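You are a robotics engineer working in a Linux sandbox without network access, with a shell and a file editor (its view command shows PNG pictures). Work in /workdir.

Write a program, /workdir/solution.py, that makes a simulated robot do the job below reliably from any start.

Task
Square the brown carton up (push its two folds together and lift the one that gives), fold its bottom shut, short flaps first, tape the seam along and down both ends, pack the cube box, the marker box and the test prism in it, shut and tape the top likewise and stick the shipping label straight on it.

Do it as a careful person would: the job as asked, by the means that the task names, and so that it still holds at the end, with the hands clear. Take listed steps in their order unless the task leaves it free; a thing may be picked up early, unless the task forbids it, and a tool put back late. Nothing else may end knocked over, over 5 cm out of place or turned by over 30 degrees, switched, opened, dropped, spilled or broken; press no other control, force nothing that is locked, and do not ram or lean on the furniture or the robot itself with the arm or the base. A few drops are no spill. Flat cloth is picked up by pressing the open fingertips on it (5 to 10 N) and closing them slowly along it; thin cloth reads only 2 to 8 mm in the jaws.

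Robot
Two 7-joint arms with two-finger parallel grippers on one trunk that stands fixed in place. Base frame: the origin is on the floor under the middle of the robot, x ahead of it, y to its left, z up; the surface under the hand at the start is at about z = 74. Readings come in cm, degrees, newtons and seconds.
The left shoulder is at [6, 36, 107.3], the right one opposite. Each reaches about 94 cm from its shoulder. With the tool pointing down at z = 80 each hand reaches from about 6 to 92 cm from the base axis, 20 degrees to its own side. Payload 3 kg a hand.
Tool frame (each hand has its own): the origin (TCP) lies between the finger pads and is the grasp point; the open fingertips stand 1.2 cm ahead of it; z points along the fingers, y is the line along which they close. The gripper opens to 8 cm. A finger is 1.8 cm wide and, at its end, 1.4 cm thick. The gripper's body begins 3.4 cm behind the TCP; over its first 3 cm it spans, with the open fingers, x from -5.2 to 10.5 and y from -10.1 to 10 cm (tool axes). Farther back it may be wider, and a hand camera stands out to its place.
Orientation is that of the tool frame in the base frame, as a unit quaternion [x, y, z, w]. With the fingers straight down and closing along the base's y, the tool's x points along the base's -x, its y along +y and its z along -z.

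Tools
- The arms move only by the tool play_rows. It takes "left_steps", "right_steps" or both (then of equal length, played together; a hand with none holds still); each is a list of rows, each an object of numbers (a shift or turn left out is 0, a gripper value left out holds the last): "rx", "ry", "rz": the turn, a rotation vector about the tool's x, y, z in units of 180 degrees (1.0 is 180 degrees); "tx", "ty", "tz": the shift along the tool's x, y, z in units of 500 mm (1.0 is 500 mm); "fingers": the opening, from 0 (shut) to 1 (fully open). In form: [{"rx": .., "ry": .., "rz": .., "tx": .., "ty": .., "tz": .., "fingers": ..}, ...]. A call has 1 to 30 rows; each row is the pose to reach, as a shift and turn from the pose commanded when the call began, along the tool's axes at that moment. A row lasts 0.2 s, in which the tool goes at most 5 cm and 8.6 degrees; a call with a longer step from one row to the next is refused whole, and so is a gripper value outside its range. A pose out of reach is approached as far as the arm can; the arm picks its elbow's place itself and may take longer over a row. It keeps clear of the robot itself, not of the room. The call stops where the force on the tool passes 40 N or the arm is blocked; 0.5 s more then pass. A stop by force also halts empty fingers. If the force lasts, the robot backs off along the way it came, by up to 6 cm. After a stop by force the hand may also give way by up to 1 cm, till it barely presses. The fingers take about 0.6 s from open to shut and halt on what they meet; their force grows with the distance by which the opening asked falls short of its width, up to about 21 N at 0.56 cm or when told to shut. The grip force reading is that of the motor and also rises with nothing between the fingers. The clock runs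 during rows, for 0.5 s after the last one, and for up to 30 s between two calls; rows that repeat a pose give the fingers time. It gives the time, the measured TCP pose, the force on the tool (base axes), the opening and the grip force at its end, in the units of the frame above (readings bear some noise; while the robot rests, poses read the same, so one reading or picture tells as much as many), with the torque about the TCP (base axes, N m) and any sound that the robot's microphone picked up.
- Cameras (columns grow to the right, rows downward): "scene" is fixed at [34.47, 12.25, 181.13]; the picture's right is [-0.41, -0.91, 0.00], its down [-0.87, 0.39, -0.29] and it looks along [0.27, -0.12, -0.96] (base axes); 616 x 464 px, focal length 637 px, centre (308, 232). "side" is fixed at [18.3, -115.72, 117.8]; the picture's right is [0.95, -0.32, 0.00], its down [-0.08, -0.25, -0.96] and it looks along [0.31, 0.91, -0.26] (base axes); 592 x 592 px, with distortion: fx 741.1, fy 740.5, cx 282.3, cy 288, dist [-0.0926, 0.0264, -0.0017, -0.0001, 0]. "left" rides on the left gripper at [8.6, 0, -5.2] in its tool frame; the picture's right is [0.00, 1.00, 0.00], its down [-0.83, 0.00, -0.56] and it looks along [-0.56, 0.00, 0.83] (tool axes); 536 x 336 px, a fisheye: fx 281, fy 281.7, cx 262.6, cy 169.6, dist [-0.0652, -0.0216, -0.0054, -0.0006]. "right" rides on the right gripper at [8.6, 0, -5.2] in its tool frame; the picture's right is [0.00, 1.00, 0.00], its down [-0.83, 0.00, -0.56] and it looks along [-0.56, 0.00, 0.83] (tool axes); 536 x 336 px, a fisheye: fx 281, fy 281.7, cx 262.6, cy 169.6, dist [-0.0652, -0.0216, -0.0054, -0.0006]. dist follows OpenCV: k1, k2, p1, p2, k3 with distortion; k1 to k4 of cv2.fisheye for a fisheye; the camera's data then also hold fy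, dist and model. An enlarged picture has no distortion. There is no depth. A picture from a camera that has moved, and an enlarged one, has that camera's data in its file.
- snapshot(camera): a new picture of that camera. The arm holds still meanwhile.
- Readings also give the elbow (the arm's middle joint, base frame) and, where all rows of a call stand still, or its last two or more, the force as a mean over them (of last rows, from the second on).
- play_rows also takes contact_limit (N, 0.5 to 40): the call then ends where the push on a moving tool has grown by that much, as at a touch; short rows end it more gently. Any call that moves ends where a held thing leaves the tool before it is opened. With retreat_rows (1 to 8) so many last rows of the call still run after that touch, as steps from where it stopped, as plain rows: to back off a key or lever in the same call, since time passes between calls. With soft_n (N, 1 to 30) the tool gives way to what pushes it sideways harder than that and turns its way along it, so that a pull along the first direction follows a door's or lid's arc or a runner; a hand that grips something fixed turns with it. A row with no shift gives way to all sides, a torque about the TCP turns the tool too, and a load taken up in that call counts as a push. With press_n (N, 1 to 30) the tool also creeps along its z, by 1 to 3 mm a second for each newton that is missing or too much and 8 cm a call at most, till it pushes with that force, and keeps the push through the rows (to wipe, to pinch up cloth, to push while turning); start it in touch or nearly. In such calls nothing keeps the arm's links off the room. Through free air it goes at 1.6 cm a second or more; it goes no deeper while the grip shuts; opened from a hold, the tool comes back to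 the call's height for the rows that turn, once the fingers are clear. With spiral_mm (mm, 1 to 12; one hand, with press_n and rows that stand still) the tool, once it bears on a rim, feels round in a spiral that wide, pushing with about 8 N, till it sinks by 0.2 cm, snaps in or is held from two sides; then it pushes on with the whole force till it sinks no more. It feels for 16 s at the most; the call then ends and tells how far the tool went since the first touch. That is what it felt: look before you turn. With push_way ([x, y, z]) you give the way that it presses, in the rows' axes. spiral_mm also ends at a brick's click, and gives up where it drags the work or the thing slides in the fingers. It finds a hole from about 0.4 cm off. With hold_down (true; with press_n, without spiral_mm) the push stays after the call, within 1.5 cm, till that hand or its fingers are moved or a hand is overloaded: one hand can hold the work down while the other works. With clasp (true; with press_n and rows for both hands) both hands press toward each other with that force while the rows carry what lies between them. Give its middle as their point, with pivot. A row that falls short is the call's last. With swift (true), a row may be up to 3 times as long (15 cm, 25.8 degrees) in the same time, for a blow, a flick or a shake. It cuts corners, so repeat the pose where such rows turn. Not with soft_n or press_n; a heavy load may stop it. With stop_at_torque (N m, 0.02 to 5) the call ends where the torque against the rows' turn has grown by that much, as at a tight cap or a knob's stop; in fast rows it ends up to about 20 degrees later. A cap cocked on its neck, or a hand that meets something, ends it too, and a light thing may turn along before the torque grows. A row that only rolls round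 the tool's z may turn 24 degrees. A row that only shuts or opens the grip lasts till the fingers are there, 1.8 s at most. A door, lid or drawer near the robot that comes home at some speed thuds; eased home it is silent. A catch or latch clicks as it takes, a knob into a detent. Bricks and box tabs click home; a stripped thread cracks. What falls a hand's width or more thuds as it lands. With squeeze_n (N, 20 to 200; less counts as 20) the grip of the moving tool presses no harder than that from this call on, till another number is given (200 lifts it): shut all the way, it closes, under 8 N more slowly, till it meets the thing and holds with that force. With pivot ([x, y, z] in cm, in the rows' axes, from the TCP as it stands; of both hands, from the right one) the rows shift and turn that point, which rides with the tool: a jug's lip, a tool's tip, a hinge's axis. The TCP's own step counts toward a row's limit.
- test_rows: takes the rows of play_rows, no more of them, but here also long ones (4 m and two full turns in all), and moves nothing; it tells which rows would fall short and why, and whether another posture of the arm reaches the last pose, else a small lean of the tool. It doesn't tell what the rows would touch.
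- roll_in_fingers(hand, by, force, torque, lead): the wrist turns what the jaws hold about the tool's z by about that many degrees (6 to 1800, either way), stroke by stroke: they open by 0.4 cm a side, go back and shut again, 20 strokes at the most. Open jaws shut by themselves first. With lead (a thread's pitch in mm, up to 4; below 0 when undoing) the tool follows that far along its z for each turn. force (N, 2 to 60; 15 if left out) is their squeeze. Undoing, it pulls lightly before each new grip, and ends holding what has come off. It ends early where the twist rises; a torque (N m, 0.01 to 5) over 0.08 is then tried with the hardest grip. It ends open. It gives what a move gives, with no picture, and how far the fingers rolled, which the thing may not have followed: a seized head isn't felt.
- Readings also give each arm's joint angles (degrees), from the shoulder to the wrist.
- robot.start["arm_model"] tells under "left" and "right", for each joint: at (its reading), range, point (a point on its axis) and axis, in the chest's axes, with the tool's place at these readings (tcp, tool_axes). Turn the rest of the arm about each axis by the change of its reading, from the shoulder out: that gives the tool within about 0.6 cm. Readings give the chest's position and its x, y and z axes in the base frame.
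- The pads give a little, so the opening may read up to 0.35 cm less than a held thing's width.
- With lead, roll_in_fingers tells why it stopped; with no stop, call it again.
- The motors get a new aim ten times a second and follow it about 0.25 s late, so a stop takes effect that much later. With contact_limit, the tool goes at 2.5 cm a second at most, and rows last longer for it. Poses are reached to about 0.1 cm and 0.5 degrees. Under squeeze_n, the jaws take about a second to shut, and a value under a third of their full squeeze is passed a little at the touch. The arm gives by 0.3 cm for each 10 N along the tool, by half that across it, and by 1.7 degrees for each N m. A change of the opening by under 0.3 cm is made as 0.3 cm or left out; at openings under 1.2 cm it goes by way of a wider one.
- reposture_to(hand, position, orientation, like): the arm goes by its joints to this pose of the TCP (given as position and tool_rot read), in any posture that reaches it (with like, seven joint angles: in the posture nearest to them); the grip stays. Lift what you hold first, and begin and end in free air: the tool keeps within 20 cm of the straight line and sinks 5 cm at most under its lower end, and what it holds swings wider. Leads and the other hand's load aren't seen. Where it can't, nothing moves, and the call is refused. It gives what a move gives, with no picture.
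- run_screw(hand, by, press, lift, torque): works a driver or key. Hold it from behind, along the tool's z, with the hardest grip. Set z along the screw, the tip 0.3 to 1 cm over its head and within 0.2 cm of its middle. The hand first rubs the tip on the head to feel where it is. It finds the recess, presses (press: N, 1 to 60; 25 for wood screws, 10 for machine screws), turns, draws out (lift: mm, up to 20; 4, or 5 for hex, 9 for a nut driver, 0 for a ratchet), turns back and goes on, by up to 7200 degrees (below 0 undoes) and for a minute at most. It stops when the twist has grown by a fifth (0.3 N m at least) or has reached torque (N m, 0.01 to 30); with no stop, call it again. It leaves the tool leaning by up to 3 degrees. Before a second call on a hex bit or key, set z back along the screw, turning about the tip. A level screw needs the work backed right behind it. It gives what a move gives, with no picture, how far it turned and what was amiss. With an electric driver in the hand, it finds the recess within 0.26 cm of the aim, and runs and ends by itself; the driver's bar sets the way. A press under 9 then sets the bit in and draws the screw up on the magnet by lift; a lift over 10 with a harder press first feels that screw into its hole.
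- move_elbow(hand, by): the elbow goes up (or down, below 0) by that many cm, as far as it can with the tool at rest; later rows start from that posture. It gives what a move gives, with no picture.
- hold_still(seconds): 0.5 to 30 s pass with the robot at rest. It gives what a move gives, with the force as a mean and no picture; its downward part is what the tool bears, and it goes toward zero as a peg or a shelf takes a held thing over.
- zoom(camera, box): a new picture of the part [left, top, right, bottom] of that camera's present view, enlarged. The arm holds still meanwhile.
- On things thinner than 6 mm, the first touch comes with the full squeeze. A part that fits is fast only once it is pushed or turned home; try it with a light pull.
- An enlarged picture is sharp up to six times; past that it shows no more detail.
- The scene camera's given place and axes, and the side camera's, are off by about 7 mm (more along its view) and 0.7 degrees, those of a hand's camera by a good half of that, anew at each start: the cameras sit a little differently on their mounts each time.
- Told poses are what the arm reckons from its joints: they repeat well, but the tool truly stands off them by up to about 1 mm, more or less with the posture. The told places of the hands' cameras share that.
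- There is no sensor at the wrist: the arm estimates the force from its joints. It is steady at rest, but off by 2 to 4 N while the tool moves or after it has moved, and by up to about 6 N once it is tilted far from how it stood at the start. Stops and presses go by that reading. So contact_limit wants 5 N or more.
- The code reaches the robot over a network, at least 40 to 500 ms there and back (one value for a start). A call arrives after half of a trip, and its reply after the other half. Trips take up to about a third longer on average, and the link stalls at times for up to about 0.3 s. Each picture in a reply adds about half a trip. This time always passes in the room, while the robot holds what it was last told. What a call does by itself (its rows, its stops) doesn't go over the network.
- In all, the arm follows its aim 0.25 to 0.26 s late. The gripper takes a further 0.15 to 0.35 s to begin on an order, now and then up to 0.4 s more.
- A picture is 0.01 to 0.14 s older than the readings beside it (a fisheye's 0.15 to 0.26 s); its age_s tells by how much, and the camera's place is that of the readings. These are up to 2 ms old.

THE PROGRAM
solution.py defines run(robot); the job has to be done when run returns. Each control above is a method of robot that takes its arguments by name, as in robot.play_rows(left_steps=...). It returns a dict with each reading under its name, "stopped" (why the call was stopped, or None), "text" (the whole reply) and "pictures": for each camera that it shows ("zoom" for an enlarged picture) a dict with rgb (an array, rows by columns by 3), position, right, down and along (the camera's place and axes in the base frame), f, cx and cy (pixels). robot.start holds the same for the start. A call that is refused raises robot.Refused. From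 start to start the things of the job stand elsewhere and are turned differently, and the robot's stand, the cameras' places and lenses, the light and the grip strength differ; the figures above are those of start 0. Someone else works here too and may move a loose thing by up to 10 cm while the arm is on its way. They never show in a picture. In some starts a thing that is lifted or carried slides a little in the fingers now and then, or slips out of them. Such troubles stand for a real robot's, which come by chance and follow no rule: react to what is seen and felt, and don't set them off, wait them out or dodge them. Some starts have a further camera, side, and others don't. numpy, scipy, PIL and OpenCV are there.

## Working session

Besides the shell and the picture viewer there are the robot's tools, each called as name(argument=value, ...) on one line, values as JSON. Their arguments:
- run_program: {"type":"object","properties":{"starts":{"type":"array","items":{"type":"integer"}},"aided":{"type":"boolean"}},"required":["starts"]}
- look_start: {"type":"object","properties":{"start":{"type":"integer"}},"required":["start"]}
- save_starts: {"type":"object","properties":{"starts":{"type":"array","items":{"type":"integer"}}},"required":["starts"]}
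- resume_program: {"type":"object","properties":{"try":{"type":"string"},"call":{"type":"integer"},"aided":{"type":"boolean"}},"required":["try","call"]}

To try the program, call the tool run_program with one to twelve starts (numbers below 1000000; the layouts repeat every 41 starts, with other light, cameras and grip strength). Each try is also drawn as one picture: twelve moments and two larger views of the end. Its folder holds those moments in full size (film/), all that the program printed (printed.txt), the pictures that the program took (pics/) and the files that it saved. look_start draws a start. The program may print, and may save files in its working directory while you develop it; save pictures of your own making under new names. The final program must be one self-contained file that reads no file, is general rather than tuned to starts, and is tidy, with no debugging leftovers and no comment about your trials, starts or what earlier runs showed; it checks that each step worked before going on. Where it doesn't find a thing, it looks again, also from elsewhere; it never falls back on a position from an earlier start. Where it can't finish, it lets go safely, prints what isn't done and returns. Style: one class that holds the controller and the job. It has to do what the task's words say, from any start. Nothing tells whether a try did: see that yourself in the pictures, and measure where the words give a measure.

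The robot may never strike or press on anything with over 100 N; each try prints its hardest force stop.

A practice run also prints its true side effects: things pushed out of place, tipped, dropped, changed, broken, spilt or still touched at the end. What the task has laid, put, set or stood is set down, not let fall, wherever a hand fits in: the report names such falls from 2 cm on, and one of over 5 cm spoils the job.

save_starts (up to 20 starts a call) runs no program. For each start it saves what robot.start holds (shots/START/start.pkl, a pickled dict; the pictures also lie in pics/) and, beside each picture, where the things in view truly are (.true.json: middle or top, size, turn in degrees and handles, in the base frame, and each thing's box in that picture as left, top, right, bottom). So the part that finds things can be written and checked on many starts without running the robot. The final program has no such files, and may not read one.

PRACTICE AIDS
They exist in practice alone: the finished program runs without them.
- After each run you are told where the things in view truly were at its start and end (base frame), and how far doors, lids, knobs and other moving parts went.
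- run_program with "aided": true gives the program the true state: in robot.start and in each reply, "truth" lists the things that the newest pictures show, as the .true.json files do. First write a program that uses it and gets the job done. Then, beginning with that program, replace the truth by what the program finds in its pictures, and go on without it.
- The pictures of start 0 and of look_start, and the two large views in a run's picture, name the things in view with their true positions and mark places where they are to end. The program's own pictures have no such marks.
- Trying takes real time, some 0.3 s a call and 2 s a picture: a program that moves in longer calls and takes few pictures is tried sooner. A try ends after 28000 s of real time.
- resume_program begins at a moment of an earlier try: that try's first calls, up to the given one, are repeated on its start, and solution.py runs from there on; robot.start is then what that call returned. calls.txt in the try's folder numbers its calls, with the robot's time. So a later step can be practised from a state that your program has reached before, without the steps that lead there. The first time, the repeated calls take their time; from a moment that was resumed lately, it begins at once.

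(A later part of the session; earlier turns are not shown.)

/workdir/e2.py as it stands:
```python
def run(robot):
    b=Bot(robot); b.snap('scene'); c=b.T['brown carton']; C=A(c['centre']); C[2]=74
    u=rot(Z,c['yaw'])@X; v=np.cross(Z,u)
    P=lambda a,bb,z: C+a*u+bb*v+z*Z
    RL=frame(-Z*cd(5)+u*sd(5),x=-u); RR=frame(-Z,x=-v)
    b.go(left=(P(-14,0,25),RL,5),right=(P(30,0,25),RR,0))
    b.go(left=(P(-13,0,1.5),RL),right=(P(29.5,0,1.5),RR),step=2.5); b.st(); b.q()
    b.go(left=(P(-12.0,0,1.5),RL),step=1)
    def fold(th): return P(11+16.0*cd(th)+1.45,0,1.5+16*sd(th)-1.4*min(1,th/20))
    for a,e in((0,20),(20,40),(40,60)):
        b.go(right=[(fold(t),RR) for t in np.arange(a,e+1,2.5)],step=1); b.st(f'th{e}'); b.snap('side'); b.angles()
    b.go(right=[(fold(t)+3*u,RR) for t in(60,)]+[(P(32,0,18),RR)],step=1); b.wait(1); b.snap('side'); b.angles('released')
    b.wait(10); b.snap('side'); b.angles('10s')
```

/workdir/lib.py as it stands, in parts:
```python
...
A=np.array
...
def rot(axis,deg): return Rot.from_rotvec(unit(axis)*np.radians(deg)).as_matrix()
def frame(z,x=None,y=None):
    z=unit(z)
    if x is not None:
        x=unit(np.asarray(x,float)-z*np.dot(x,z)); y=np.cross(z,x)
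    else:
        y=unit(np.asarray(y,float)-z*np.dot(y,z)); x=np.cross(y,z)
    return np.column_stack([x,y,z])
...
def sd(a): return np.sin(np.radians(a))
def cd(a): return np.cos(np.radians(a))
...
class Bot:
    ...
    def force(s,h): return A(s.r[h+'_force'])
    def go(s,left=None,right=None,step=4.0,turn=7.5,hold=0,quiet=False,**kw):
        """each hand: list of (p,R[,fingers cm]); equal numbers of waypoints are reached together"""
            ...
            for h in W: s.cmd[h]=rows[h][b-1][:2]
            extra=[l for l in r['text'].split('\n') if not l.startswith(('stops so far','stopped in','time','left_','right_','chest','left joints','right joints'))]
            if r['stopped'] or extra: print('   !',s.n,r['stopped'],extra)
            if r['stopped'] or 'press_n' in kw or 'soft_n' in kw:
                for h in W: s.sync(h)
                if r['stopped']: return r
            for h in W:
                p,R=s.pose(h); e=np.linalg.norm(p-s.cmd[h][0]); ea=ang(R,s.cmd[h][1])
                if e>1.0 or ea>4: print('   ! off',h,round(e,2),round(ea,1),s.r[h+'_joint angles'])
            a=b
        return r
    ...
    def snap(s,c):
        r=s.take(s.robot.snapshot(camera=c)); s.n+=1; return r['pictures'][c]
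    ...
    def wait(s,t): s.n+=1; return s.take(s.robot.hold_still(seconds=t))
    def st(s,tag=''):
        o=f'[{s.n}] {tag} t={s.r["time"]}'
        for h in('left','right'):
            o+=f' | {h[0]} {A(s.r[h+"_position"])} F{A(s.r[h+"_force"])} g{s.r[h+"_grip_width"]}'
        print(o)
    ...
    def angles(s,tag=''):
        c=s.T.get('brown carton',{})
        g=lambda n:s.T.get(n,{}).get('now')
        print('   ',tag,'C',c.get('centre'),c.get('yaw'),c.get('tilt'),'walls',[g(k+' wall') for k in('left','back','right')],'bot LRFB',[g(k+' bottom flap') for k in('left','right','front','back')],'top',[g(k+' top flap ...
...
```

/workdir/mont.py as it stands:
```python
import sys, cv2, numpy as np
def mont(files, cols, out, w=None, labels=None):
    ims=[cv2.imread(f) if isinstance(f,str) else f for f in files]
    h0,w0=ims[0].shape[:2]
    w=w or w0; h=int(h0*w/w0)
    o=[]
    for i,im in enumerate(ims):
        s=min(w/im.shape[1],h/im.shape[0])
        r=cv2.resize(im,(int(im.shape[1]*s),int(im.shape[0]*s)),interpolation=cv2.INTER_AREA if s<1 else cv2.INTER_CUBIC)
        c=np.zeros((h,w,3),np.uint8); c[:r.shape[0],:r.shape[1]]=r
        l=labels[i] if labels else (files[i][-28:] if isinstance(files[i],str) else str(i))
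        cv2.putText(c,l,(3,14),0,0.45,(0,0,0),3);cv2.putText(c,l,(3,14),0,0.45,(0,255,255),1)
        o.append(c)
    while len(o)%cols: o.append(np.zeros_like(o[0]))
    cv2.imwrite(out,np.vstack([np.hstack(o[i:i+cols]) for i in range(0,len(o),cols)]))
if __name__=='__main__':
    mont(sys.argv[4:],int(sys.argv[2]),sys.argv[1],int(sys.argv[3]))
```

run_program(starts=[20], aided=true)

```text
start 20: the program ran to its end; ended at 31 s after 15 calls; force stops 1, the hardest at 40 N; side effects: none; picture: runs/006_start20/film.png
truly, at the start (base frame, cm): brown carton middle [57.5, -2.0, 74.2], turned -90.0 degrees; cube box middle [44.6, 19.2, 75.5], turned -30.0 degrees; brown carton inside top [53.0, -2.0, 82.3], turned -90.0 degrees; marker box middle [59.1, 21.9, 75.7], turned -94.0 degrees; test prism middle [58.5, 38.2, 75.8], turned -10.0 degrees; shipping label middle [73.0, 25.0, 81.5], turned -90.0 degrees; brown carton back wall middle [57.5, -18.0, 75.1], turned to 178.0 degrees (shut 90.0, open 0.0); brown carton right wall middle [57.5, -21.0, 74.5], turned to 2.0 degrees (shut 90.0, open 0.0); brown carton back bottom flap middle [48.4, -18.0, 75.1], turned to 0.0 degrees (shut 90.0, open 0.0); brown carton right bottom flap middle [48.8, -21.0, 74.5], turned to -0.0 degrees (shut 90.0, open 0.0); brown carton back top flap middle [66.6, -18.0, 75.1], turned to 0.0 degrees (shut 90.0, open 0.0); brown carton right top flap middle [66.3, -21.0, 74.5], turned to -0.0 degrees (shut 90.0, open 0.0); brown carton front bottom flap middle [48.4, -2.0, 74.2], turned to 0.0 degrees (shut 90.0, open 0.0); brown carton left wall middle [57.5, 1.0, 74.8], turned to 2.0 degrees (shut 90.0, open 0.0); brown carton left bottom flap middle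 [48.8, 1.0, 74.8], turned to 0.0 degrees (shut 90.0, open 0.0); brown carton front top flap middle [66.6, -2.0, 74.2], turned to 0.0 degrees (shut 90.0, open 0.0)
truly, at the end (base frame, cm): brown carton middle [57.5, -2.0, 74.2], turned -90.0 degrees; cube box middle [44.6, 19.2, 75.5], turned -30.0 degrees; brown carton inside top [53.0, -2.0, 82.3], turned -90.0 degrees; marker box middle [59.1, 21.9, 75.7], turned -94.0 degrees; test prism middle [58.5, 38.2, 75.8], turned -10.0 degrees; shipping label middle [73.0, 25.0, 81.5], turned -90.0 degrees; brown carton left wall middle [57.5, 1.0, 74.8], turned to 2.0 degrees (shut 90.0, open 0.0); brown carton left bottom flap middle [48.8, 1.0, 74.8], turned to 0.0 degrees (shut 90.0, open 0.0); brown carton left top flap middle [66.2, 1.0, 74.8], turned to 0.0 degrees (shut 90.0, open 0.0); brown carton front bottom flap middle [48.4, -2.0, 74.2], turned to 0.0 degrees (shut 90.0, open 0.0); brown carton front top flap middle [66.6, -2.0, 74.2], turned to 0.0 degrees (shut 90.0, open 0.0); red tape gun middle [60.0, -43.4, 76.9], turned 5.0 degrees; brown carton right wall middle [57.5, -21.0, 74.5], turned to 2.0 degrees (shut 90.0, open 0.0); brown carton back wall middle [57.5, -18.0, 75.1], turned to 178.0 degrees (shut 90.0, open 0.0); brown carton right bottom flap middle [48.8, -21.0, 74.5], turned to -0.0 degrees (shut 90.0, open 0.0); brown carton right top flap middle [66.3, -21.0, 74.5], turned to -0.0 degrees (shut 90.0, open 0.0)
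truly, parts that move: brown carton back wall turns from 90 (shut) to 0 (open) degrees: 178 at the start, 178 to 178 on the way, 178 at the end; brown carton right wall turns from 90 (shut) to 0 (open) degrees: 2 at the start, 2 to 2 on the way, 2 at the end; brown carton back bottom flap turns from 90 (shut) to 0 (open) degrees: 0 at the start, 0 to 0 on the way, 0 at the end; brown carton right bottom flap turns from 90 (shut) to 0 (open) degrees: -0 at the start, -0 to -0 on the way, -0 at the end; brown carton back top flap turns from 90 (shut) to 0 (open) degrees: 0 at the start, 0 to 0 on the way, 0 at the end; brown carton right top flap turns from 90 (shut) to 0 (open) degrees: -0 at the start, -0 to -0 on the way, -0 at the end; brown carton front bottom flap turns from 90 (shut) to 0 (open) degrees: 0 at the start, 0 to 0 on the way, 0 at the end; brown carton left wall turns from 90 (shut) to 0 (open) degrees: 2 at the start, 2 to 2 on the way, 2 at the end
   ! 3 stopped in row 11 (right hand): the force on the tool passed its limit at 40 N (the readings are from after the stop); the commanded pose is now the measured one []
[3]  t=6.3 | l [57.52 10.96 75.94] F[-0.7  0.  -0.4] g5.02 | r [ 57.55 -31.43  75.97] F[1.3 0.1 1.7] g0.99
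   q [18.9, 35.5, 6.2, 121.5, 2.8, 21.2, -68.8] [5.4, 30.1, -0.3, 131.3, -0.1, 18.9, 5.3]
[5] th20 t=10.3 | l [57.46 10.07 75.49] F[-0.5  1.  -0.7] g5.02 | r [ 57.44 -29.59  79.54] F[ 1.4 -1.6  0.7] g0.0
     C [57.5, -2.0, 74.2] -90.0 0 walls [2.0, 178.0, 2.0] bot LRFB [0.0, -0.0, 0.0, 0.0] top [0.0, -0.0, 0.0, 0.0]
[7] th40 t=12.9 | l [57.46 10.06 75.49] F[-0.5  0.9 -0.6] g5.02 | r [ 57.45 -26.84  84.36] F[ 1.2 -0.7  0.6] g0.0
     C [57.5, -2.0, 74.2] -90.0 0 walls [2.0, 178.0, 2.0] bot LRFB [0.0, -0.0, 0.0, 0.0] top [0.0, -0.0, 0.0, 0.0]
[9] th60 t=15.6 | l [57.46 10.06 75.49] F[-0.4  1.  -0.6] g5.02 | r [ 57.49 -22.55  87.99] F[ 0.8 -0.8  0.3] g0.0
     C [57.5, -2.0, 74.2] -90.0 0 walls [2.0, 178.0, 2.0] bot LRFB [0.0, -0.0, 0.0, 0.0] top [0.0, -0.0, 0.0, 0.0]
    released C [57.5, -2.0, 74.2] -90.0 0 walls [2.0, 178.0, 2.0] bot LRFB [0.0, -0.0, 0.0, 0.0] top [0.0, -0.0, 0.0, 0.0]
    10s C [57.5, -2.0, 74.2] -90.0 0 walls [2.0, 178.0, 2.0] bot LRFB [0.0, -0.0, 0.0, 0.0] top [0.0, -0.0, 0.0, 0.0]
```

```bash
cd /workdir && sed -i "s/RR=frame(-Z,x=-v)/RR=frame(-Z,x=-u)/; s/(P(30,0,25),RR,0)/(P(30,0,25),RR,5)/; s/P(29.5,0,1.5)/P(28.6,0,1.5)/; s/16.0\*cd(th)+1.45/16.0*cd(th)+0.95/" e2.py && ./mk e2.py
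```

```text
(no output)
```

run_program(starts=[20], aided=true)

```text
start 20: the program ran to its end; ended at 31 s after 15 calls; force stops 0; side effects: none; picture: runs/007_start20/film.png
truly, at the start (base frame, cm): brown carton middle [57.5, -2.0, 74.2], turned -90.0 degrees; cube box middle [44.6, 19.2, 75.5], turned -30.0 degrees; brown carton inside top [53.0, -2.0, 82.3], turned -90.0 degrees; marker box middle [59.1, 21.9, 75.7], turned -94.0 degrees; test prism middle [58.5, 38.2, 75.8], turned -10.0 degrees; shipping label middle [73.0, 25.0, 81.5], turned -90.0 degrees; brown carton back wall middle [57.5, -18.0, 75.1], turned to 178.0 degrees (shut 90.0, open 0.0); brown carton right wall middle [57.5, -21.0, 74.5], turned to 2.0 degrees (shut 90.0, open 0.0); brown carton back bottom flap middle [48.4, -18.0, 75.1], turned to 0.0 degrees (shut 90.0, open 0.0); brown carton right bottom flap middle [48.8, -21.0, 74.5], turned to -0.0 degrees (shut 90.0, open 0.0); brown carton back top flap middle [66.6, -18.0, 75.1], turned to 0.0 degrees (shut 90.0, open 0.0); brown carton right top flap middle [66.3, -21.0, 74.5], turned to -0.0 degrees (shut 90.0, open 0.0); brown carton front bottom flap middle [48.4, -2.0, 74.2], turned to 0.0 degrees (shut 90.0, open 0.0); brown carton left wall middle [57.5, 1.0, 74.8], turned to 2.0 degrees (shut 90.0, open 0.0); brown carton left bottom flap middle [48.8, 1.0, 74.8], turned to 0.0 degrees (shut 90.0, open 0.0); brown carton front top flap middle [66.6, -2.0, 74.2], turned to 0.0 degrees (shut 90.0, open 0.0)
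truly, at the end (base frame, cm): brown carton middle [57.5, -2.0, 74.2], turned -90.0 degrees; cube box middle [44.6, 19.2, 75.5], turned -30.0 degrees; brown carton inside top [53.0, -2.0, 82.3], turned -90.0 degrees; marker box middle [59.1, 21.9, 75.7], turned -94.0 degrees; test prism middle [58.5, 38.2, 75.8], turned -10.0 degrees; shipping label middle [73.0, 25.0, 81.5], turned -90.0 degrees; brown carton left wall middle [57.5, 1.0, 74.8], turned to 2.0 degrees (shut 90.0, open 0.0); brown carton left bottom flap middle [48.8, 1.0, 74.8], turned to 0.0 degrees (shut 90.0, open 0.0); brown carton left top flap middle [66.2, 1.0, 74.8], turned to 0.0 degrees (shut 90.0, open 0.0); brown carton front bottom flap middle [48.4, -2.0, 74.2], turned to 0.0 degrees (shut 90.0, open 0.0); brown carton front top flap middle [66.6, -2.0, 74.2], turned to 0.0 degrees (shut 90.0, open 0.0); red tape gun middle [59.9, -43.3, 76.9], turned 5.0 degrees; brown carton right wall middle [57.5, -21.0, 74.5], turned to 2.0 degrees (shut 90.0, open 0.0); brown carton back wall middle [57.5, -18.0, 75.1], turned to 178.0 degrees (shut 90.0, open 0.0); brown carton right bottom flap middle [48.8, -21.0, 74.5], turned to -0.0 degrees (shut 90.0, open 0.0); brown carton right top flap middle [66.3, -21.0, 74.5], turned to -0.0 degrees (shut 90.0, open 0.0)
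truly, parts that move: brown carton back wall turns from 90 (shut) to 0 (open) degrees: 178 at the start, 178 to 178 on the way, 178 at the end; brown carton right wall turns from 90 (shut) to 0 (open) degrees: 2 at the start, 2 to 2 on the way, 2 at the end; brown carton back bottom flap turns from 90 (shut) to 0 (open) degrees: 0 at the start, 0 to 0 on the way, 0 at the end; brown carton right bottom flap turns from 90 (shut) to 0 (open) degrees: -0 at the start, -0 to -0 on the way, -0 at the end; brown carton back top flap turns from 90 (shut) to 0 (open) degrees: 0 at the start, 0 to 0 on the way, 0 at the end; brown carton right top flap turns from 90 (shut) to 0 (open) degrees: -0 at the start, -0 to -0 on the way, -0 at the end; brown carton front bottom flap turns from 90 (shut) to 0 (open) degrees: 0 at the start, 0 to 0 on the way, 0 at the end; brown carton left wall turns from 90 (shut) to 0 (open) degrees: 2 at the start, 2 to 2 on the way, 2 at the end
[3]  t=6.3 | l [57.44 11.   75.43] F[ 0.2 -1.  -1.1] g5.02 | r [ 57.5  -30.64  75.49] F[0.5 0.1 1.6] g5.02
   q [18.9, 36.2, 6.2, 121.3, 3.0, 20.8, -68.6] [6.2, 30.9, -0.2, 131.2, 1.0, 17.9, 94.8]
[5] th20 t=9.9 | l [57.51  9.98 75.52] F[-1.3  0.2 -1. ] g5.02 | r [ 57.44 -29.06  79.55] F[ 0.7 -1.2  0.2] g5.02
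     C [57.5, -2.0, 74.2] -90.0 0 walls [2.0, 178.0, 2.0] bot LRFB [0.0, -0.0, 0.0, 0.0] top [0.0, -0.0, 0.0, 0.0]
[7] th40 t=12.5 | l [57.42  9.96 75.5 ] F[-0.9 -1.1 -1.4] g5.02 | r [ 57.42 -26.24  84.35] F[ 0.  -0.6 -0.7] g5.02
     C [57.5, -2.0, 74.2] -90.0 0 walls [2.0, 178.0, 2.0] bot LRFB [0.0, -0.0, 0.0, 0.0] top [0.0, -0.0, 0.0, 0.0]
[9] th60 t=15.2 | l [57.42  9.96 75.51] F[-0.6 -1.1 -1.4] g5.02 | r [ 57.47 -21.95  87.91] F[ 0.8 -1.1  0.7] g5.02
     C [57.5, -2.0, 74.2] -90.0 0 walls [2.0, 178.0, 2.0] bot LRFB [0.0, -0.0, 0.0, 0.0] top [0.0, -0.0, 0.0, 0.0]
    released C [57.5, -2.0, 74.2] -90.0 0 walls [2.0, 178.0, 2.0] bot LRFB [0.0, -0.0, 0.0, 0.0] top [0.0, -0.0, 0.0, 0.0]
    10s C [57.5, -2.0, 74.2] -90.0 0 walls [2.0, 178.0, 2.0] bot LRFB [0.0, -0.0, 0.0, 0.0] top [0.0, -0.0, 0.0, 0.0]
```

```bash
cd /workdir && cat > e2.py <<'E'
def run(robot):
    b=Bot(robot); b.snap('scene'); c=b.T['brown carton']; C=A(c['centre']); C[2]=74
    u=rot(Z,c['yaw'])@X; v=np.cross(Z,u)
    P=lambda a,bb,z: C+a*u+bb*v+z*Z
    RL=frame(-Z*cd(5)+u*sd(5),x=-u); RR=frame(-Z,x=-u)
    b.go(left=(P(-14,0,25),RL,5),right=(P(30,0,25),RR,5))
    b.go(left=(P(-13,0,1.5),RL),right=(P(28.8,0,1.5),RR),step=2.5); b.st(); b.q()
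    b.go(left=(P(-12.0,0,1.5),RL),step=1)
    b.go(right=(P(26.5,0,1.5),RR),step=0.1,contact_limit=6); b.st('contact'); b.snap('side'); b.angles()
    p0=b.cmd['right'][0]
    def fold(th): return p0+u*(16*(cd(th)-cd(2))-0.1-0.012*th)+Z*16*(sd(th)-sd(2))
    for a,e in((2,12),(12,22),(22,42),(42,62)):
        b.go(right=[(fold(t),RR) for t in np.arange(a,e+1,2)],step=1); b.st(f'th{e}'); b.snap('side'); b.angles()
    b.go(right=[(P(32,0,18),RR)],step=1); b.wait(1); b.snap('side'); b.angles('released')
    b.wait(10); b.snap('side'); b.angles('10s')
E
./mk e2.py
```

```text
(no output)
```

run_program(starts=[20], aided=true)

```text
start 20: the program ran to its end; ended at 38 s after 19 calls; force stops 1, the hardest at 42 N; side effects: none; picture: runs/008_start20/film.png
truly, at the start (base frame, cm): brown carton middle [57.5, -2.0, 74.2], turned -90.0 degrees; cube box middle [44.6, 19.2, 75.5], turned -30.0 degrees; brown carton inside top [53.0, -2.0, 82.3], turned -90.0 degrees; marker box middle [59.1, 21.9, 75.7], turned -94.0 degrees; test prism middle [58.5, 38.2, 75.8], turned -10.0 degrees; shipping label middle [73.0, 25.0, 81.5], turned -90.0 degrees; brown carton back wall middle [57.5, -18.0, 75.1], turned to 178.0 degrees (shut 90.0, open 0.0); brown carton right wall middle [57.5, -21.0, 74.5], turned to 2.0 degrees (shut 90.0, open 0.0); brown carton back bottom flap middle [48.4, -18.0, 75.1], turned to 0.0 degrees (shut 90.0, open 0.0); brown carton right bottom flap middle [48.8, -21.0, 74.5], turned to -0.0 degrees (shut 90.0, open 0.0); brown carton back top flap middle [66.6, -18.0, 75.1], turned to 0.0 degrees (shut 90.0, open 0.0); brown carton right top flap middle [66.3, -21.0, 74.5], turned to -0.0 degrees (shut 90.0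, open 0.0); brown carton front bottom flap middle [48.4, -2.0, 74.2], turned to 0.0 degrees (shut 90.0, open 0.0); brown carton left wall middle [57.5, 1.0, 74.8], turned to 2.0 degrees (shut 90.0, open 0.0); brown carton left bottom flap middle [48.8, 1.0, 74.8], turned to 0.0 degrees (shut 90.0, open 0.0); brown carton front top flap middle [66.6, -2.0, 74.2], turned to 0.0 degrees (shut 90.0, open 0.0)
truly, at the end (base frame, cm): brown carton middle [57.7, -0.6, 74.2], turned -90.0 degrees; cube box middle [44.6, 19.2, 75.5], turned -30.0 degrees; brown carton inside top [53.3, -0.6, 82.4], turned -90.0 degrees; marker box middle [59.1, 21.9, 75.7], turned -94.0 degrees; test prism middle [58.5, 38.2, 75.8], turned -10.0 degrees; shipping label middle [73.0, 25.0, 81.5], turned -90.0 degrees; brown carton left wall middle [57.7, 2.4, 74.8], turned to 2.0 degrees (shut 90.0, open 0.0); brown carton left bottom flap middle [49.0, 2.4, 74.8], turned to 0.1 degrees (shut 90.0, open 0.0); brown carton left top flap middle [66.5, 2.4, 74.8], turned to 0.1 degrees (shut 90.0, open 0.0); brown carton front bottom flap middle [48.6, -0.6, 74.2], turned to -0.0 degrees (shut 90.0, open 0.0); brown carton front top flap middle [66.8, -0.6, 74.2], turned to -0.0 degrees (shut 90.0, open 0.0); red tape gun middle [59.9, -43.3, 76.9], turned 5.0 degrees; brown carton right wall middle [57.7, -19.6, 74.5], turned to 2.0 degrees (shut 90.0, open 0.0); label feeder middle [75.6, 25.0, 77.7], turned -90.0 degrees; brown carton right bottom flap middle [49.0, -19.6, 74.5], turned to -0.0 degrees (shut 90.0, open 0.0); brown carton back wall middle [57.7, -16.6, 75.1], turned to 178.0 degrees (shut 90.0, open 0.0)
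truly, parts that move: brown carton back wall turns from 90 (shut) to 0 (open) degrees: 178 at the start, 178 to 178 on the way, 178 at the end; brown carton right wall turns from 90 (shut) to 0 (open) degrees: 2 at the start, 2 to 2 on the way, 2 at the end; brown carton back bottom flap turns from 90 (shut) to 0 (open) degrees: 0 at the start, 0 to 0.4 on the way, 0.4 at the end; brown carton right bottom flap turns from 90 (shut) to 0 (open) degrees: -0 at the start, -0 to -0 on the way, -0 at the end; brown carton back top flap turns from 90 (shut) to 0 (open) degrees: 0 at the start, 0 to 0 on the way, 0 at the end; brown carton right top flap turns from 90 (shut) to 0 (open) degrees: -0 at the start, -0 to -0 on the way, -0 at the end; brown carton front bottom flap turns from 90 (shut) to 0 (open) degrees: 0 at the start, 0 to 0 on the way, -0 at the end; brown carton left wall turns from 90 (shut) to 0 (open) degrees: 2 at the start, 2 to 2 on the way, 2 at the end
[3]  t=6.3 | l [57.5  10.99 75.46] F[-0.6  0.4  0. ] g5.02 | r [ 57.48 -30.86  75.5 ] F[0.8 0.1 1.4] g5.02
   q [19.2, 36.2, 6.0, 121.1, 2.4, 21.0, -68.5] [6.0, 30.8, -0.2, 131.2, 1.1, 17.9, 94.8]
   ! 5 stopped in row 16 (right hand): the force on the tool changed by as much as was asked; the commanded pose now lies on the row's line, as far along as the tool got []
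[5] contact t=10.9 | l [57.51 10.19 75.44] F[-0.9  1.9 -0.1] g5.02 | r [ 57.47 -29.62  75.53] F[ 0.9 -2.   0.9] g5.02
     C [57.5, -1.7, 74.2] -90.0 0 walls [2.0, 178.0, 2.0] bot LRFB [0.0, -0.0, 0.0, 0.0] top [0.0, -0.0, 0.0, 0.0]
[7] th12 t=13.0 | l [57.52 10.36 75.41] F[-1.4  6.8  0.4] g5.02 | r [ 57.47 -29.27  78.26] F[ 1.2 -6.1 -0.1] g5.02
     C [57.6, -1.5, 75.0] -90.0 4 walls [2.0, 178.0, 2.0] bot LRFB [0.0, -0.0, 0.0, 0.0] top [0.0, -0.0, 0.0, 0.0]
[9] th22 t=15.1 | l [57.56 10.65 75.4 ] F[-0.3 12.3  0.6] g5.02 | r [ 57.52 -28.66  81.04] F[  0.3 -13.5   1.7] g5.02
     C [57.6, -1.2, 75.7] -90.0 8 walls [2.0, 178.0, 2.0] bot LRFB [0.0, -0.0, 0.0, 0.0] top [0.0, -0.0, 0.0, 0.0]
   ! 11 stopped in row 12 (right hand): the force on the tool passed its limit at 42 N (the readings are from after the stop); the commanded pose is now the measured one []
[11] th42 t=18.2 | l [57.66 11.39 75.4 ] F[-0.5  0.4  0.5] g5.02 | r [ 57.63 -26.71  85.64] F[ 0.3 -0.5  1.4] g5.02
     C [57.7, -0.6, 74.2] -90.0 0 walls [2.0, 178.0, 2.0] bot LRFB [0.1, -0.0, -0.0, 0.4] top [0.1, -0.0, -0.0, 0.0]
[13] th62 t=21.5 | l [57.69 11.47 75.37] F[-1.4 -0.6  0.7] g5.02 | r [ 57.5  -20.4   89.08] F[ 0.2 -1.9  0.6] g5.02
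     C [57.7, -0.6, 74.2] -90.0 0 walls [2.0, 178.0, 2.0] bot LRFB [0.1, -0.0, -0.0, 0.4] top [0.1, -0.0, -0.0, 0.0]
    released C [57.7, -0.6, 74.2] -90.0 0 walls [2.0, 178.0, 2.0] bot LRFB [0.1, -0.0, -0.0, 0.4] top [0.1, -0.0, -0.0, 0.0]
    10s C [57.7, -0.6, 74.2] -90.0 0 walls [2.0, 178.0, 2.0] bot LRFB [0.1, -0.0, -0.0, 0.4] top [0.1, -0.0, -0.0, 0.0]
```

```bash
cd /workdir && cat > e2.py <<'E'
def run(robot):
    b=Bot(robot); b.snap('scene'); c=b.T['brown carton']; C=A(c['centre']); C[2]=74
    u=rot(Z,c['yaw'])@X; v=np.cross(Z,u)
    P=lambda a,bb,z: C+a*u+bb*v+z*Z
    RL=b.cmd['left'][1]; RR=b.cmd['right'][1]
    b.go(right=(P(27.6,0,1.5),RR),step=0.3); b.st('near')
    p0=b.cmd['right'][0]
    for i in range(1,9):
        p=p0-u*0.25*i
        b.go(right=(p,RR),step=0.1); b.st('push'); b.angles()
        if abs(b.force('right')[1])>26: break
    b.snap('left'); b.snap('right'); b.snap('side'); b.angles()
    for i in range(1,7):
        b.go(right=(p+Z*0.5*i,RR),step=0.2); b.st('lift'); b.angles()
    b.snap('left'); b.snap('right'); b.snap('side'); b.angles()
E
./mk e2.py; cat runs/008_start20/calls.txt | head -5
```

```text
1 0.1 s snapshot
2 3.5 s play_rows
3 6.3 s play_rows
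4 7.2 s play_rows
5 10.9 s play_rows
```

resume_program(try="008_start20", call=4, aided=true)

```text
start 20: the program ran to its end; ended at 29 s after 22 calls; force stops 0; side effects: parcel is still touched; parcel right is still touched; parcel left is still touched; picture: runs/009_start20/film.png
truly, at the start (base frame, cm): brown carton middle [57.5, -2.0, 74.2], turned -90.0 degrees; cube box middle [44.6, 19.2, 75.5], turned -30.0 degrees; brown carton inside top [53.0, -2.0, 82.3], turned -90.0 degrees; marker box middle [59.1, 21.9, 75.7], turned -94.0 degrees; test prism middle [58.5, 38.2, 75.8], turned -10.0 degrees; shipping label middle [73.0, 25.0, 81.5], turned -90.0 degrees; brown carton back wall middle [57.5, -18.0, 75.1], turned to 178.0 degrees (shut 90.0, open 0.0); brown carton right wall middle [57.5, -21.0, 74.5], turned to 2.0 degrees (shut 90.0, open 0.0); brown carton back bottom flap middle [48.4, -18.0, 75.1], turned to 0.0 degrees (shut 90.0, open 0.0); brown carton right bottom flap middle [48.8, -21.0, 74.5], turned to -0.0 degrees (shut 90.0, open 0.0); brown carton back top flap middle [66.6, -18.0, 75.1], turned to 0.0 degrees (shut 90.0, open 0.0); brown carton right top flap middle [66.3, -21.0, 74.5], turned to -0.0 degrees (shut 90.0, open 0.0); brown carton front bottom flap middle [48.4, -2.0, 74.2], turned to 0.0 degrees (shut 90.0, open 0.0); brown carton left wall middle [57.5, 1.0, 74.8], turned to 2.0 degrees (shut 90.0, open 0.0); brown carton left bottom flap middle [48.8, 1.0, 74.8], turned to 0.0 degrees (shut 90.0, open 0.0); brown carton front top flap middle [66.6, -2.0, 74.2], turned to 0.0 degrees (shut 90.0, open 0.0)
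truly, at the end (base frame, cm): brown carton middle [57.6, -1.0, 74.2], turned -90.0 degrees; cube box middle [44.6, 19.2, 75.5], turned -30.0 degrees; brown carton inside top [53.2, -1.0, 82.3], turned -90.0 degrees; marker box middle [59.1, 21.9, 75.7], turned -94.0 degrees; test prism middle [58.5, 38.2, 75.8], turned -10.0 degrees; shipping label middle [73.0, 25.0, 81.5], turned -90.0 degrees; brown carton left wall middle [57.6, 2.3, 76.4], turned to 13.2 degrees (shut 90.0, open 0.0); brown carton right wall middle [57.6, -19.9, 76.0], turned to 13.2 degrees (shut 90.0, open 0.0); brown carton back wall middle [57.6, -16.6, 78.2], turned to 166.8 degrees (shut 90.0, open 0.0); brown carton left bottom flap middle [48.9, 2.3, 76.4], turned to 0.0 degrees (shut 90.0, open 0.0); brown carton left top flap middle [66.4, 2.3, 76.4], turned to 0.0 degrees (shut 90.0, open 0.0); brown carton right bottom flap middle [48.9, -19.8, 76.0], turned to -0.0 degrees (shut 90.0, open 0.0); brown carton right top flap middle [66.4, -19.8, 76.0], turned to -0.0 degrees (shut 90.0, open 0.0); brown carton back bottom flap middle [48.5, -16.6, 78.2], turned to 0.0 degrees (shut 90.0, open 0.0); brown carton back top flap middle [66.8, -16.6, 78.2], turned to 0.0 degrees (shut 90.0, open 0.0); brown carton front bottom flap middle [48.5, -1.0, 74.2], turned to 0.0 degrees (shut 90.0, open 0.0)
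truly, parts that move: brown carton back wall turns from 90 (shut) to 0 (open) degrees: 178 at the start, 166.8 to 178 on the way, 166.8 at the end; brown carton right wall turns from 90 (shut) to 0 (open) degrees: 2 at the start, 2 to 13.2 on the way, 13.2 at the end; brown carton back bottom flap turns from 90 (shut) to 0 (open) degrees: 0 at the start, 0 to 0 on the way, 0 at the end; brown carton right bottom flap turns from 90 (shut) to 0 (open) degrees: -0 at the start, -0 to -0 on the way, -0 at the end; brown carton back top flap turns from 90 (shut) to 0 (open) degrees: 0 at the start, 0 to 0 on the way, 0 at the end; brown carton right top flap turns from 90 (shut) to 0 (open) degrees: -0 at the start, -0 to -0 on the way, -0 at the end; brown carton front bottom flap turns from 90 (shut) to 0 (open) degrees: 0 at the start, 0 to 0 on the way, 0 at the end; brown carton left wall turns from 90 (shut) to 0 (open) degrees: 2 at the start, 2 to 13.2 on the way, 13.2 at the end
] F[ 0.6 18.4  1.3] g5.02 | r [ 57.56 -28.95  75.51] F[  0.1 -20.5   1.6] g5.02
     C [57.6, -1.1, 74.2] -90.0 0 walls [2.0, 178.0, 2.0] bot LRFB [0.0, -0.0, 0.0, 0.0] top [0.0, -0.0, 0.0, 0.0]
[9] push t=18.8 | l [57.57 10.91 75.45] F[ 0.8 20.4  1.7] g5.02 | r [ 57.53 -28.84  75.52] F[  0.2 -23.5   1.8] g5.02
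     C [57.6, -1.0, 74.2] -90.0 0 walls [2.0, 178.0, 2.0] bot LRFB [0.0, -0.0, 0.0, 0.0] top [0.0, -0.0, 0.0, 0.0]
   ! off right 1.12 0.6 [9.5, 31.1, -1.2, 130.5, 0.8, 18.5, 97.9]
[10] push t=20.1 | l [57.61 11.03 75.42] F[ 0.4 23.2  2.3] g5.02 | r [ 57.53 -28.72  75.54] F[  0.3 -26.    2. ] g5.02
     C [57.6, -0.9, 74.2] -90.0 0 walls [2.0, 178.0, 2.0] bot LRFB [0.0, -0.0, 0.0, 0.0] top [0.0, -0.0, 0.0, 0.0]
     C [57.6, -0.9, 74.2] -90.0 0 walls [2.0, 178.0, 2.0] bot LRFB [0.0, -0.0, 0.0, 0.0] top [0.0, -0.0, 0.0, 0.0]
   ! off right 1.08 0.7 [9.7, 30.5, -1.3, 130.7, 0.7, 19.1, 98.0]
[14] lift t=21.8 | l [57.6  11.06 75.42] F[ 0.1 23.5  2.5] g5.02 | r [ 57.59 -28.68  75.98] F[ -0.6 -24.3   0.6] g5.02
     C [57.6, -0.9, 74.2] -90.0 0 walls [3.6, 176.4, 3.6] bot LRFB [0.0, -0.0, 0.0, 0.0] top [0.0, -0.0, 0.0, 0.0]
   ! off right 1.04 0.7 [9.8, 29.7, -1.4, 130.9, 0.7, 19.6, 98.1]
[15] lift t=23.2 | l [57.6  11.06 75.42] F[ 0.1 23.7  2.4] g5.02 | r [ 57.56 -28.64  76.48] F[ -0.1 -23.7   0.7] g5.02
     C [57.6, -0.9, 74.2] -90.0 0 walls [5.4, 174.6, 5.4] bot LRFB [0.0, -0.0, 0.0, 0.0] top [0.0, -0.0, 0.0, 0.0]
[16] lift t=24.5 | l [57.61 11.05 75.42] F[ 0.3 23.3  2.3] g5.02 | r [ 57.58 -28.59  76.95] F[  0.4 -22.1   1.3] g5.02
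     C [57.6, -0.9, 74.2] -90.0 0 walls [7.2, 172.8, 7.2] bot LRFB [0.0, -0.0, 0.0, 0.0] top [0.0, -0.0, 0.0, 0.0]
[17] lift t=25.9 | l [57.6  11.04 75.42] F[ 0.2 23.   2.3] g5.02 | r [ 57.58 -28.56  77.49] F[  0.2 -21.5   1. ] g5.02
     C [57.6, -0.9, 74.2] -90.0 0 walls [9.0, 171.0, 9.0] bot LRFB [0.0, -0.0, 0.0, 0.0] top [0.0, -0.0, 0.0, 0.0]
[18] lift t=27.4 | l [57.57 10.96 75.44] F[ 0.1 21.4  2.4] g5.02 | r [ 57.57 -28.53  78.06] F[  0.3 -20.2   1.4] g5.02
     C [57.6, -1.0, 74.2] -90.0 0 walls [11.2, 168.8, 11.2] bot LRFB [0.0, -0.0, 0.0, 0.0] top [0.0, -0.0, 0.0, 0.0]
[19] lift t=28.8 | l [57.57 10.92 75.44] F[ 0.  20.5  2.2] g5.02 | r [ 57.6  -28.48  78.63] F[  0.4 -19.8   2. ] g5.02
     C [57.6, -1.0, 74.2] -90.0 0 walls [13.2, 166.8, 13.2] bot LRFB [0.0, -0.0, 0.0, 0.0] top [0.0, -0.0, 0.0, 0.0]
     C [57.6, -1.0, 74.2] -90.0 0 walls [13.2, 166.8, 13.2] bot LRFB [0.0, -0.0, 0.0, 0.0] top [0.0, -0.0, 0.0, 0.0]
```

```bash
cd /workdir && tail -1 runs/009_start20/calls.txt; sed -i 's/if e>1.0 or ea>4/if e>1.6 or ea>4/' lib.py; cat > e2.py <<'E'
def run(robot):
    b=Bot(robot); b.snap('scene'); c=b.T['brown carton']; C=A(c['centre']); C[2]=74
    u=rot(Z,c['yaw'])@X; v=np.cross(Z,u)
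    P=lambda a,bb,z: C+a*u+bb*v+z*Z
    RL=b.cmd['left'][1]; RR=b.cmd['right'][1]
    p0=b.cmd['right'][0]
    def fold(th): return p0+u*(16*(cd(th)-cd(13))+min(1.0,0.04*(th-13)))+Z*16*(sd(th)-sd(13))
    for a,e in((13,29),(29,45),(45,61),(61,77),(77,93)):
        b.go(right=[(fold(t),RR) for t in np.arange(a,e+1,2)],step=1); b.st(f'th{e}'); b.snap('side'); b.angles()
    b.go(right=[(fold(t)+2*u,RR) for t in np.arange(93,50,-4)],step=1); b.wait(1); b.snap('side'); b.angles('released')
    b.wait(10); b.snap('side'); b.angles('10s')
E
./mk e2.py
```

```text
26 29.0 s snapshot
```

resume_program(try="009_start20", call=23, aided=true)

```text
start 20: the program ran to its end; ended at 60 s after 17 calls; force stops 1, the hardest at 42 N; side effects: none; picture: runs/010_start20/film.png
truly, at the start (base frame, cm): brown carton middle [57.5, -2.0, 74.2], turned -90.0 degrees; cube box middle [44.6, 19.2, 75.5], turned -30.0 degrees; brown carton inside top [53.0, -2.0, 82.3], turned -90.0 degrees; marker box middle [59.1, 21.9, 75.7], turned -94.0 degrees; test prism middle [58.5, 38.2, 75.8], turned -10.0 degrees; shipping label middle [73.0, 25.0, 81.5], turned -90.0 degrees; brown carton back wall middle [57.5, -18.0, 75.1], turned to 178.0 degrees (shut 90.0, open 0.0); brown carton right wall middle [57.5, -21.0, 74.5], turned to 2.0 degrees (shut 90.0, open 0.0); brown carton back bottom flap middle [48.4, -18.0, 75.1], turned to 0.0 degrees (shut 90.0, open 0.0); brown carton right bottom flap middle [48.8, -21.0, 74.5], turned to -0.0 degrees (shut 90.0, open 0.0); brown carton back top flap middle [66.6, -18.0, 75.1], turned to 0.0 degrees (shut 90.0, open 0.0); brown carton right top flap middle [66.3, -21.0, 74.5], turned to -0.0 degrees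 (shut 90.0, open 0.0); brown carton front bottom flap middle [48.4, -2.0, 74.2], turned to 0.0 degrees (shut 90.0, open 0.0); brown carton left wall middle [57.5, 1.0, 74.8], turned to 2.0 degrees (shut 90.0, open 0.0); brown carton left bottom flap middle [48.8, 1.0, 74.8], turned to 0.0 degrees (shut 90.0, open 0.0); brown carton front top flap middle [66.6, -2.0, 74.2], turned to 0.0 degrees (shut 90.0, open 0.0)
truly, at the end (base frame, cm): brown carton middle [57.7, -2.3, 74.2], turned -90.0 degrees; cube box middle [44.6, 19.2, 75.5], turned -30.0 degrees; brown carton inside top [53.2, -2.3, 82.3], turned -90.0 degrees; marker box middle [59.1, 21.9, 75.7], turned -94.0 degrees; test prism middle [58.5, 38.2, 75.8], turned -10.0 degrees; shipping label middle [73.0, 25.0, 81.5], turned -90.0 degrees; brown carton left wall middle [57.7, 1.6, 78.1], turned to 26.6 degrees (shut 90.0, open 0.0); brown carton back wall middle [57.7, -16.6, 81.7], turned to 153.4 degrees (shut 90.0, open 0.0); brown carton right wall middle [57.7, -20.5, 77.8], turned to 26.6 degrees (shut 90.0, open 0.0); brown carton left bottom flap middle [48.9, 1.6, 78.1], turned to 0.0 degrees (shut 90.0, open 0.0); brown carton left top flap middle [66.4, 1.7, 78.1], turned to 0.0 degrees (shut 90.0, open 0.0); brown carton back bottom flap middle [48.6, -16.6, 81.7], turned to 0.0 degrees (shut 90.0, open 0.0); brown carton right bottom flap middle [49.0, -20.5, 77.8], turned to 1.0 degrees (shut 90.0, open 0.0); brown carton back top flap middle [66.9, -16.6, 81.7], turned to 0.0 degrees (shut 90.0, open 0.0); brown carton right top flap middle [66.5, -20.5, 77.8], turned to 0.2 degrees (shut 90.0, open 0.0); brown carton front bottom flap middle [48.6, -2.3, 74.2], turned to 0.0 degrees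 (shut 90.0, open 0.0)
truly, parts that move: brown carton back wall turns from 90 (shut) to 0 (open) degrees: 178 at the start, 93.1 to 178 on the way, 153.4 at the end; brown carton right wall turns from 90 (shut) to 0 (open) degrees: 2 at the start, 2 to 86.9 on the way, 26.6 at the end; brown carton back bottom flap turns from 90 (shut) to 0 (open) degrees: 0 at the start, 0 to 0 on the way, 0 at the end; brown carton right bottom flap turns from 90 (shut) to 0 (open) degrees: -0 at the start, -0 to 1.5 on the way, 1 at the end; brown carton back top flap turns from 90 (shut) to 0 (open) degrees: 0 at the start, 0 to 0 on the way, 0 at the end; brown carton right top flap turns from 90 (shut) to 0 (open) degrees: -0 at the start, -0 to 0.2 on the way, 0.2 at the end; brown carton front bottom flap turns from 90 (shut) to 0 (open) degrees: 0 at the start, 0 to 0.1 on the way, 0 at the end; brown carton left wall turns from 90 (shut) to 0 (open) degrees: 2 at the start, 2 to 86.9 on the way, 26.6 at the end
[2] th29 t=31.5 | l [57.53 10.66 75.43] F[ 0.1 14.7 -0.1] g5.02 | r [ 57.57 -27.23  82.86] F[  0.5 -14.6   4.9] g5.02
     C [57.6, -1.3, 74.2] -90.0 0 walls [29.6, 150.4, 29.6] bot LRFB [0.0, -0.0, 0.0, 0.0] top [0.0, -0.0, None, 0.0]
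[4] th45 t=34.1 | l [57.49 10.52 75.39] F[ 0.8 11.1 -1. ] g5.02 | r [ 57.61 -24.75  86.51] F[  0.2 -10.    7.3] g5.02
     C [57.6, -1.5, 74.2] -90.0 0 walls [46.2, 133.9, 46.1] bot LRFB [0.0, -0.0, 0.0, 0.0] top [0.0, -0.0, None, 0.0]
[6] th61 t=36.8 | l [57.65 10.47 75.79] F[ 0.  12.7  5.3] g5.02 | r [ 57.56 -21.24  89.  ] F[ 0.9 -9.9  1.5] g5.02
     C [57.7, -2.4, 74.2] -90.0 0 walls [65.4, 114.6, 65.4] bot LRFB [0.0, -0.0, 0.0, 0.0] top [0.0, -0.0, None, 0.0]
[8] th77 t=39.5 | l [57.53 10.28 75.54] F[-0.6  9.7  0.9] g5.02 | r [ 57.51 -16.99  90.61] F[ 0.8 -8.6  1.2] g5.02
     C [57.6, -6.3, 76.0] -90.0 10 walls [86.9, 93.1, 86.9] bot LRFB [0.0, -0.0, 0.1, 0.0] top [0.0, -0.0, None, 0.0]
   ! 10 stopped in row 9 (right hand): the force on the tool passed its limit at 42 N (the readings are from after the stop); the commanded pose is now the measured one []
[10] th93 t=41.8 | l [57.63 10.9  75.41] F[0.1 1.6 0.7] g5.02 | r [ 57.97 -14.54  92.09] F[ 0.1 -3.4  4. ] g5.02
     C [57.8, -4.4, 79.4] -90.0 28 walls [68.9, 111.1, 68.9] bot LRFB [0.0, 1.5, 0.1, 0.0] top [0.0, 0.2, None, 0.0]
    released C [57.7, -2.3, 74.2] -90.0 0 walls [26.6, 153.4, 26.6] bot LRFB [0.0, 1.0, 0.0, 0.0] top [0.0, 0.2, None, 0.0]
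    10s C [57.7, -2.3, 74.2] -90.0 0 walls [26.6, 153.4, 26.6] bot LRFB [0.0, 1.0, 0.0, 0.0] top [0.0, 0.2, None, 0.0]
```

```bash
cd /workdir && python3 mont.py v/a.png 3 560 $(ls runs/010_start20/pics/*side.png | tail -6)
```

```text
(no output)
```

View /workdir/v/a.png

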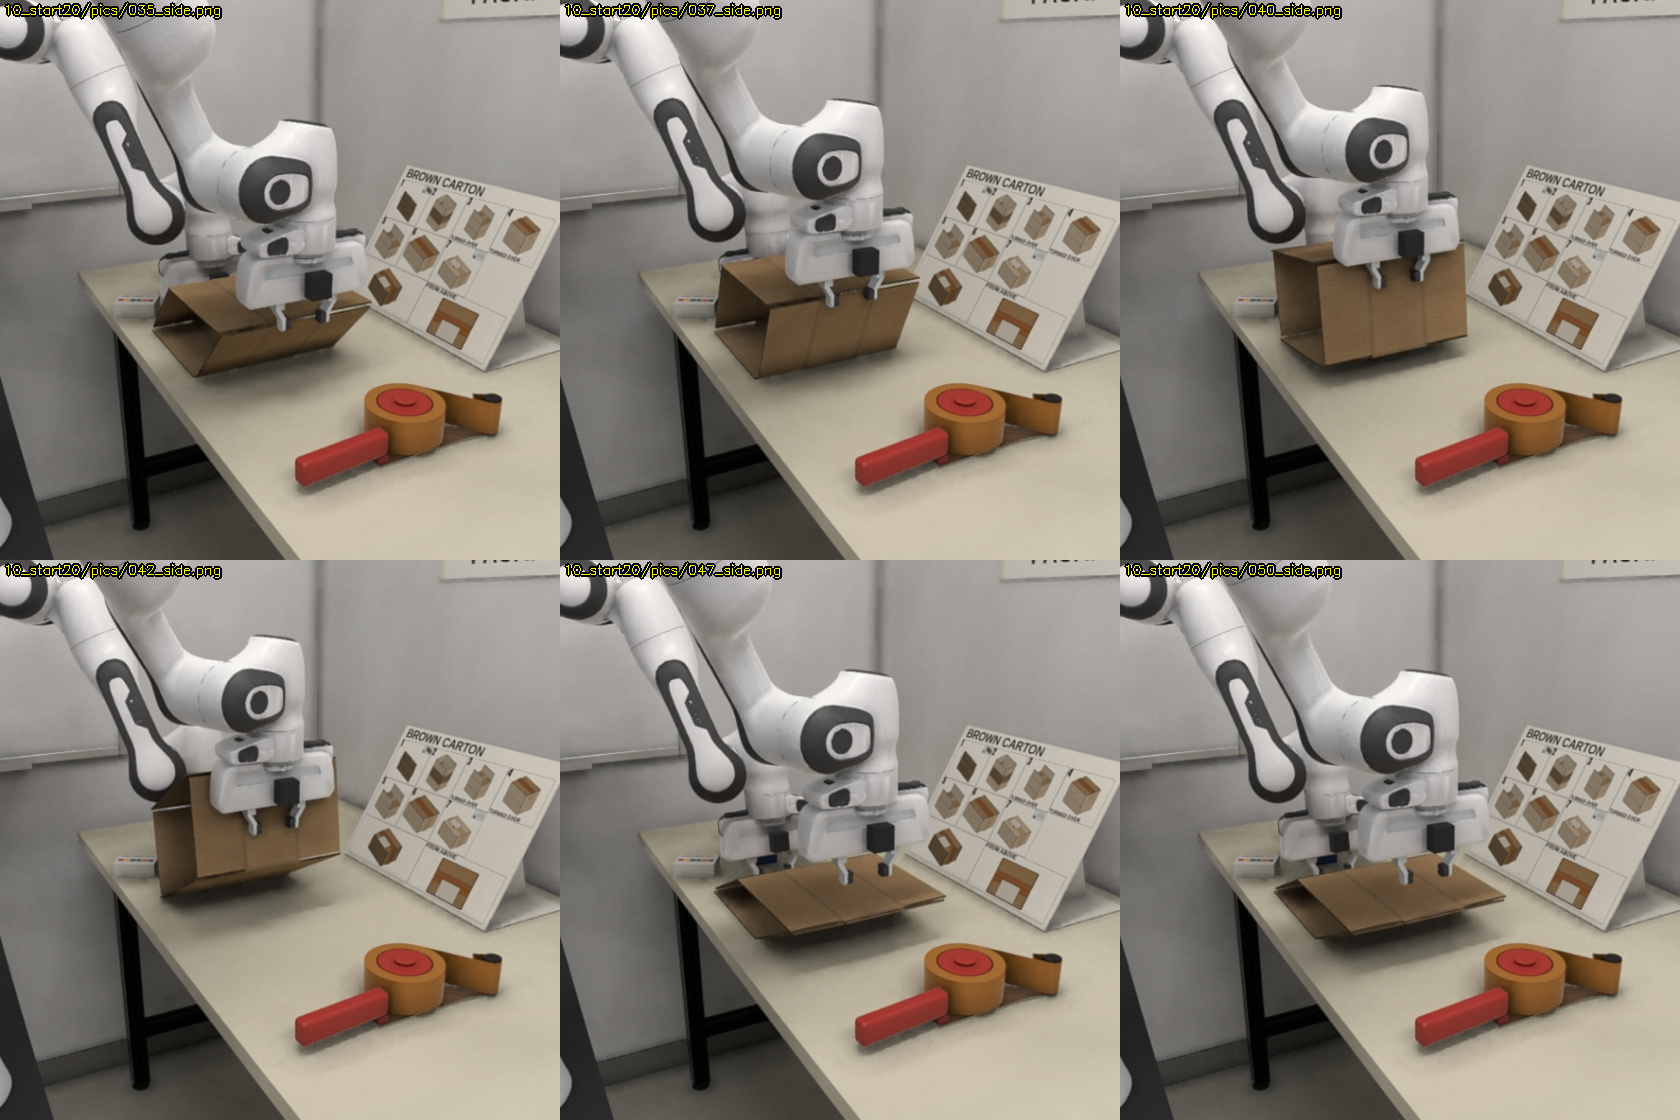

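```bash
cd /workdir && cat > e2.py <<'E'
def run(robot):
    b=Bot(robot); b.snap('side'); c=b.T['brown carton']; C=A(c['centre']); C[2]=74
    u=rot(Z,c['yaw'])@X; v=np.cross(Z,u)
    P=lambda a,bb,z: C+a*u+bb*v+z*Z
    RL=b.cmd['left'][1]; RR=frame(-Z,x=-u)
    def fold(th):
        if th<=90: return P(11+16*cd(th)+0.35*sd(th)+0.9,0,0.7+16*sd(th)-3.4-0.25)
        rho=max(16-4.6/sd(th),10)
        return P(11+rho*cd(th)+0.35*sd(th)+0.9,0,0.35+rho*sd(th)-0.35*cd(th)+1.2)
    b.go(right=(fold(66),RR),step=0.5); b.st('seat'); b.angles()
    pl=b.cmd['left'][0]
    b.go(right=[(fold(t),RR) for t in np.arange(66,83,2)],left=[(pl-u*0.16*(t-66)*.5,RL) for t in np.arange(66,83,2)],step=1); b.st('82'); b.angles()
    b.go(left=[(pl-u*3+Z*6,RL),(pl-u*22+Z*15,RL)],step=3); b.st('left away'); b.snap('side'); b.angles()
    for a,e in((82,100),(100,120),(120,140)):
        b.go(right=[(fold(t),RR) for t in np.arange(a,e+1,2)],step=1); b.st(f'th{e}'); b.snap('side'); b.angles()
    b.go(right=[(fold(t)+1*u+Z*3,RR) for t in np.arange(140,60,-4)],step=1); b.wait(1); b.snap('side'); b.angles('released')
E
./mk e2.py; sed -n 26,31p runs/010_start20/calls.txt
```

```text
26 31.5 s snapshot
27 34.1 s play_rows
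28 34.2 s snapshot
29 36.8 s play_rows
30 36.9 s snapshot
31 39.5 s play_rows
```

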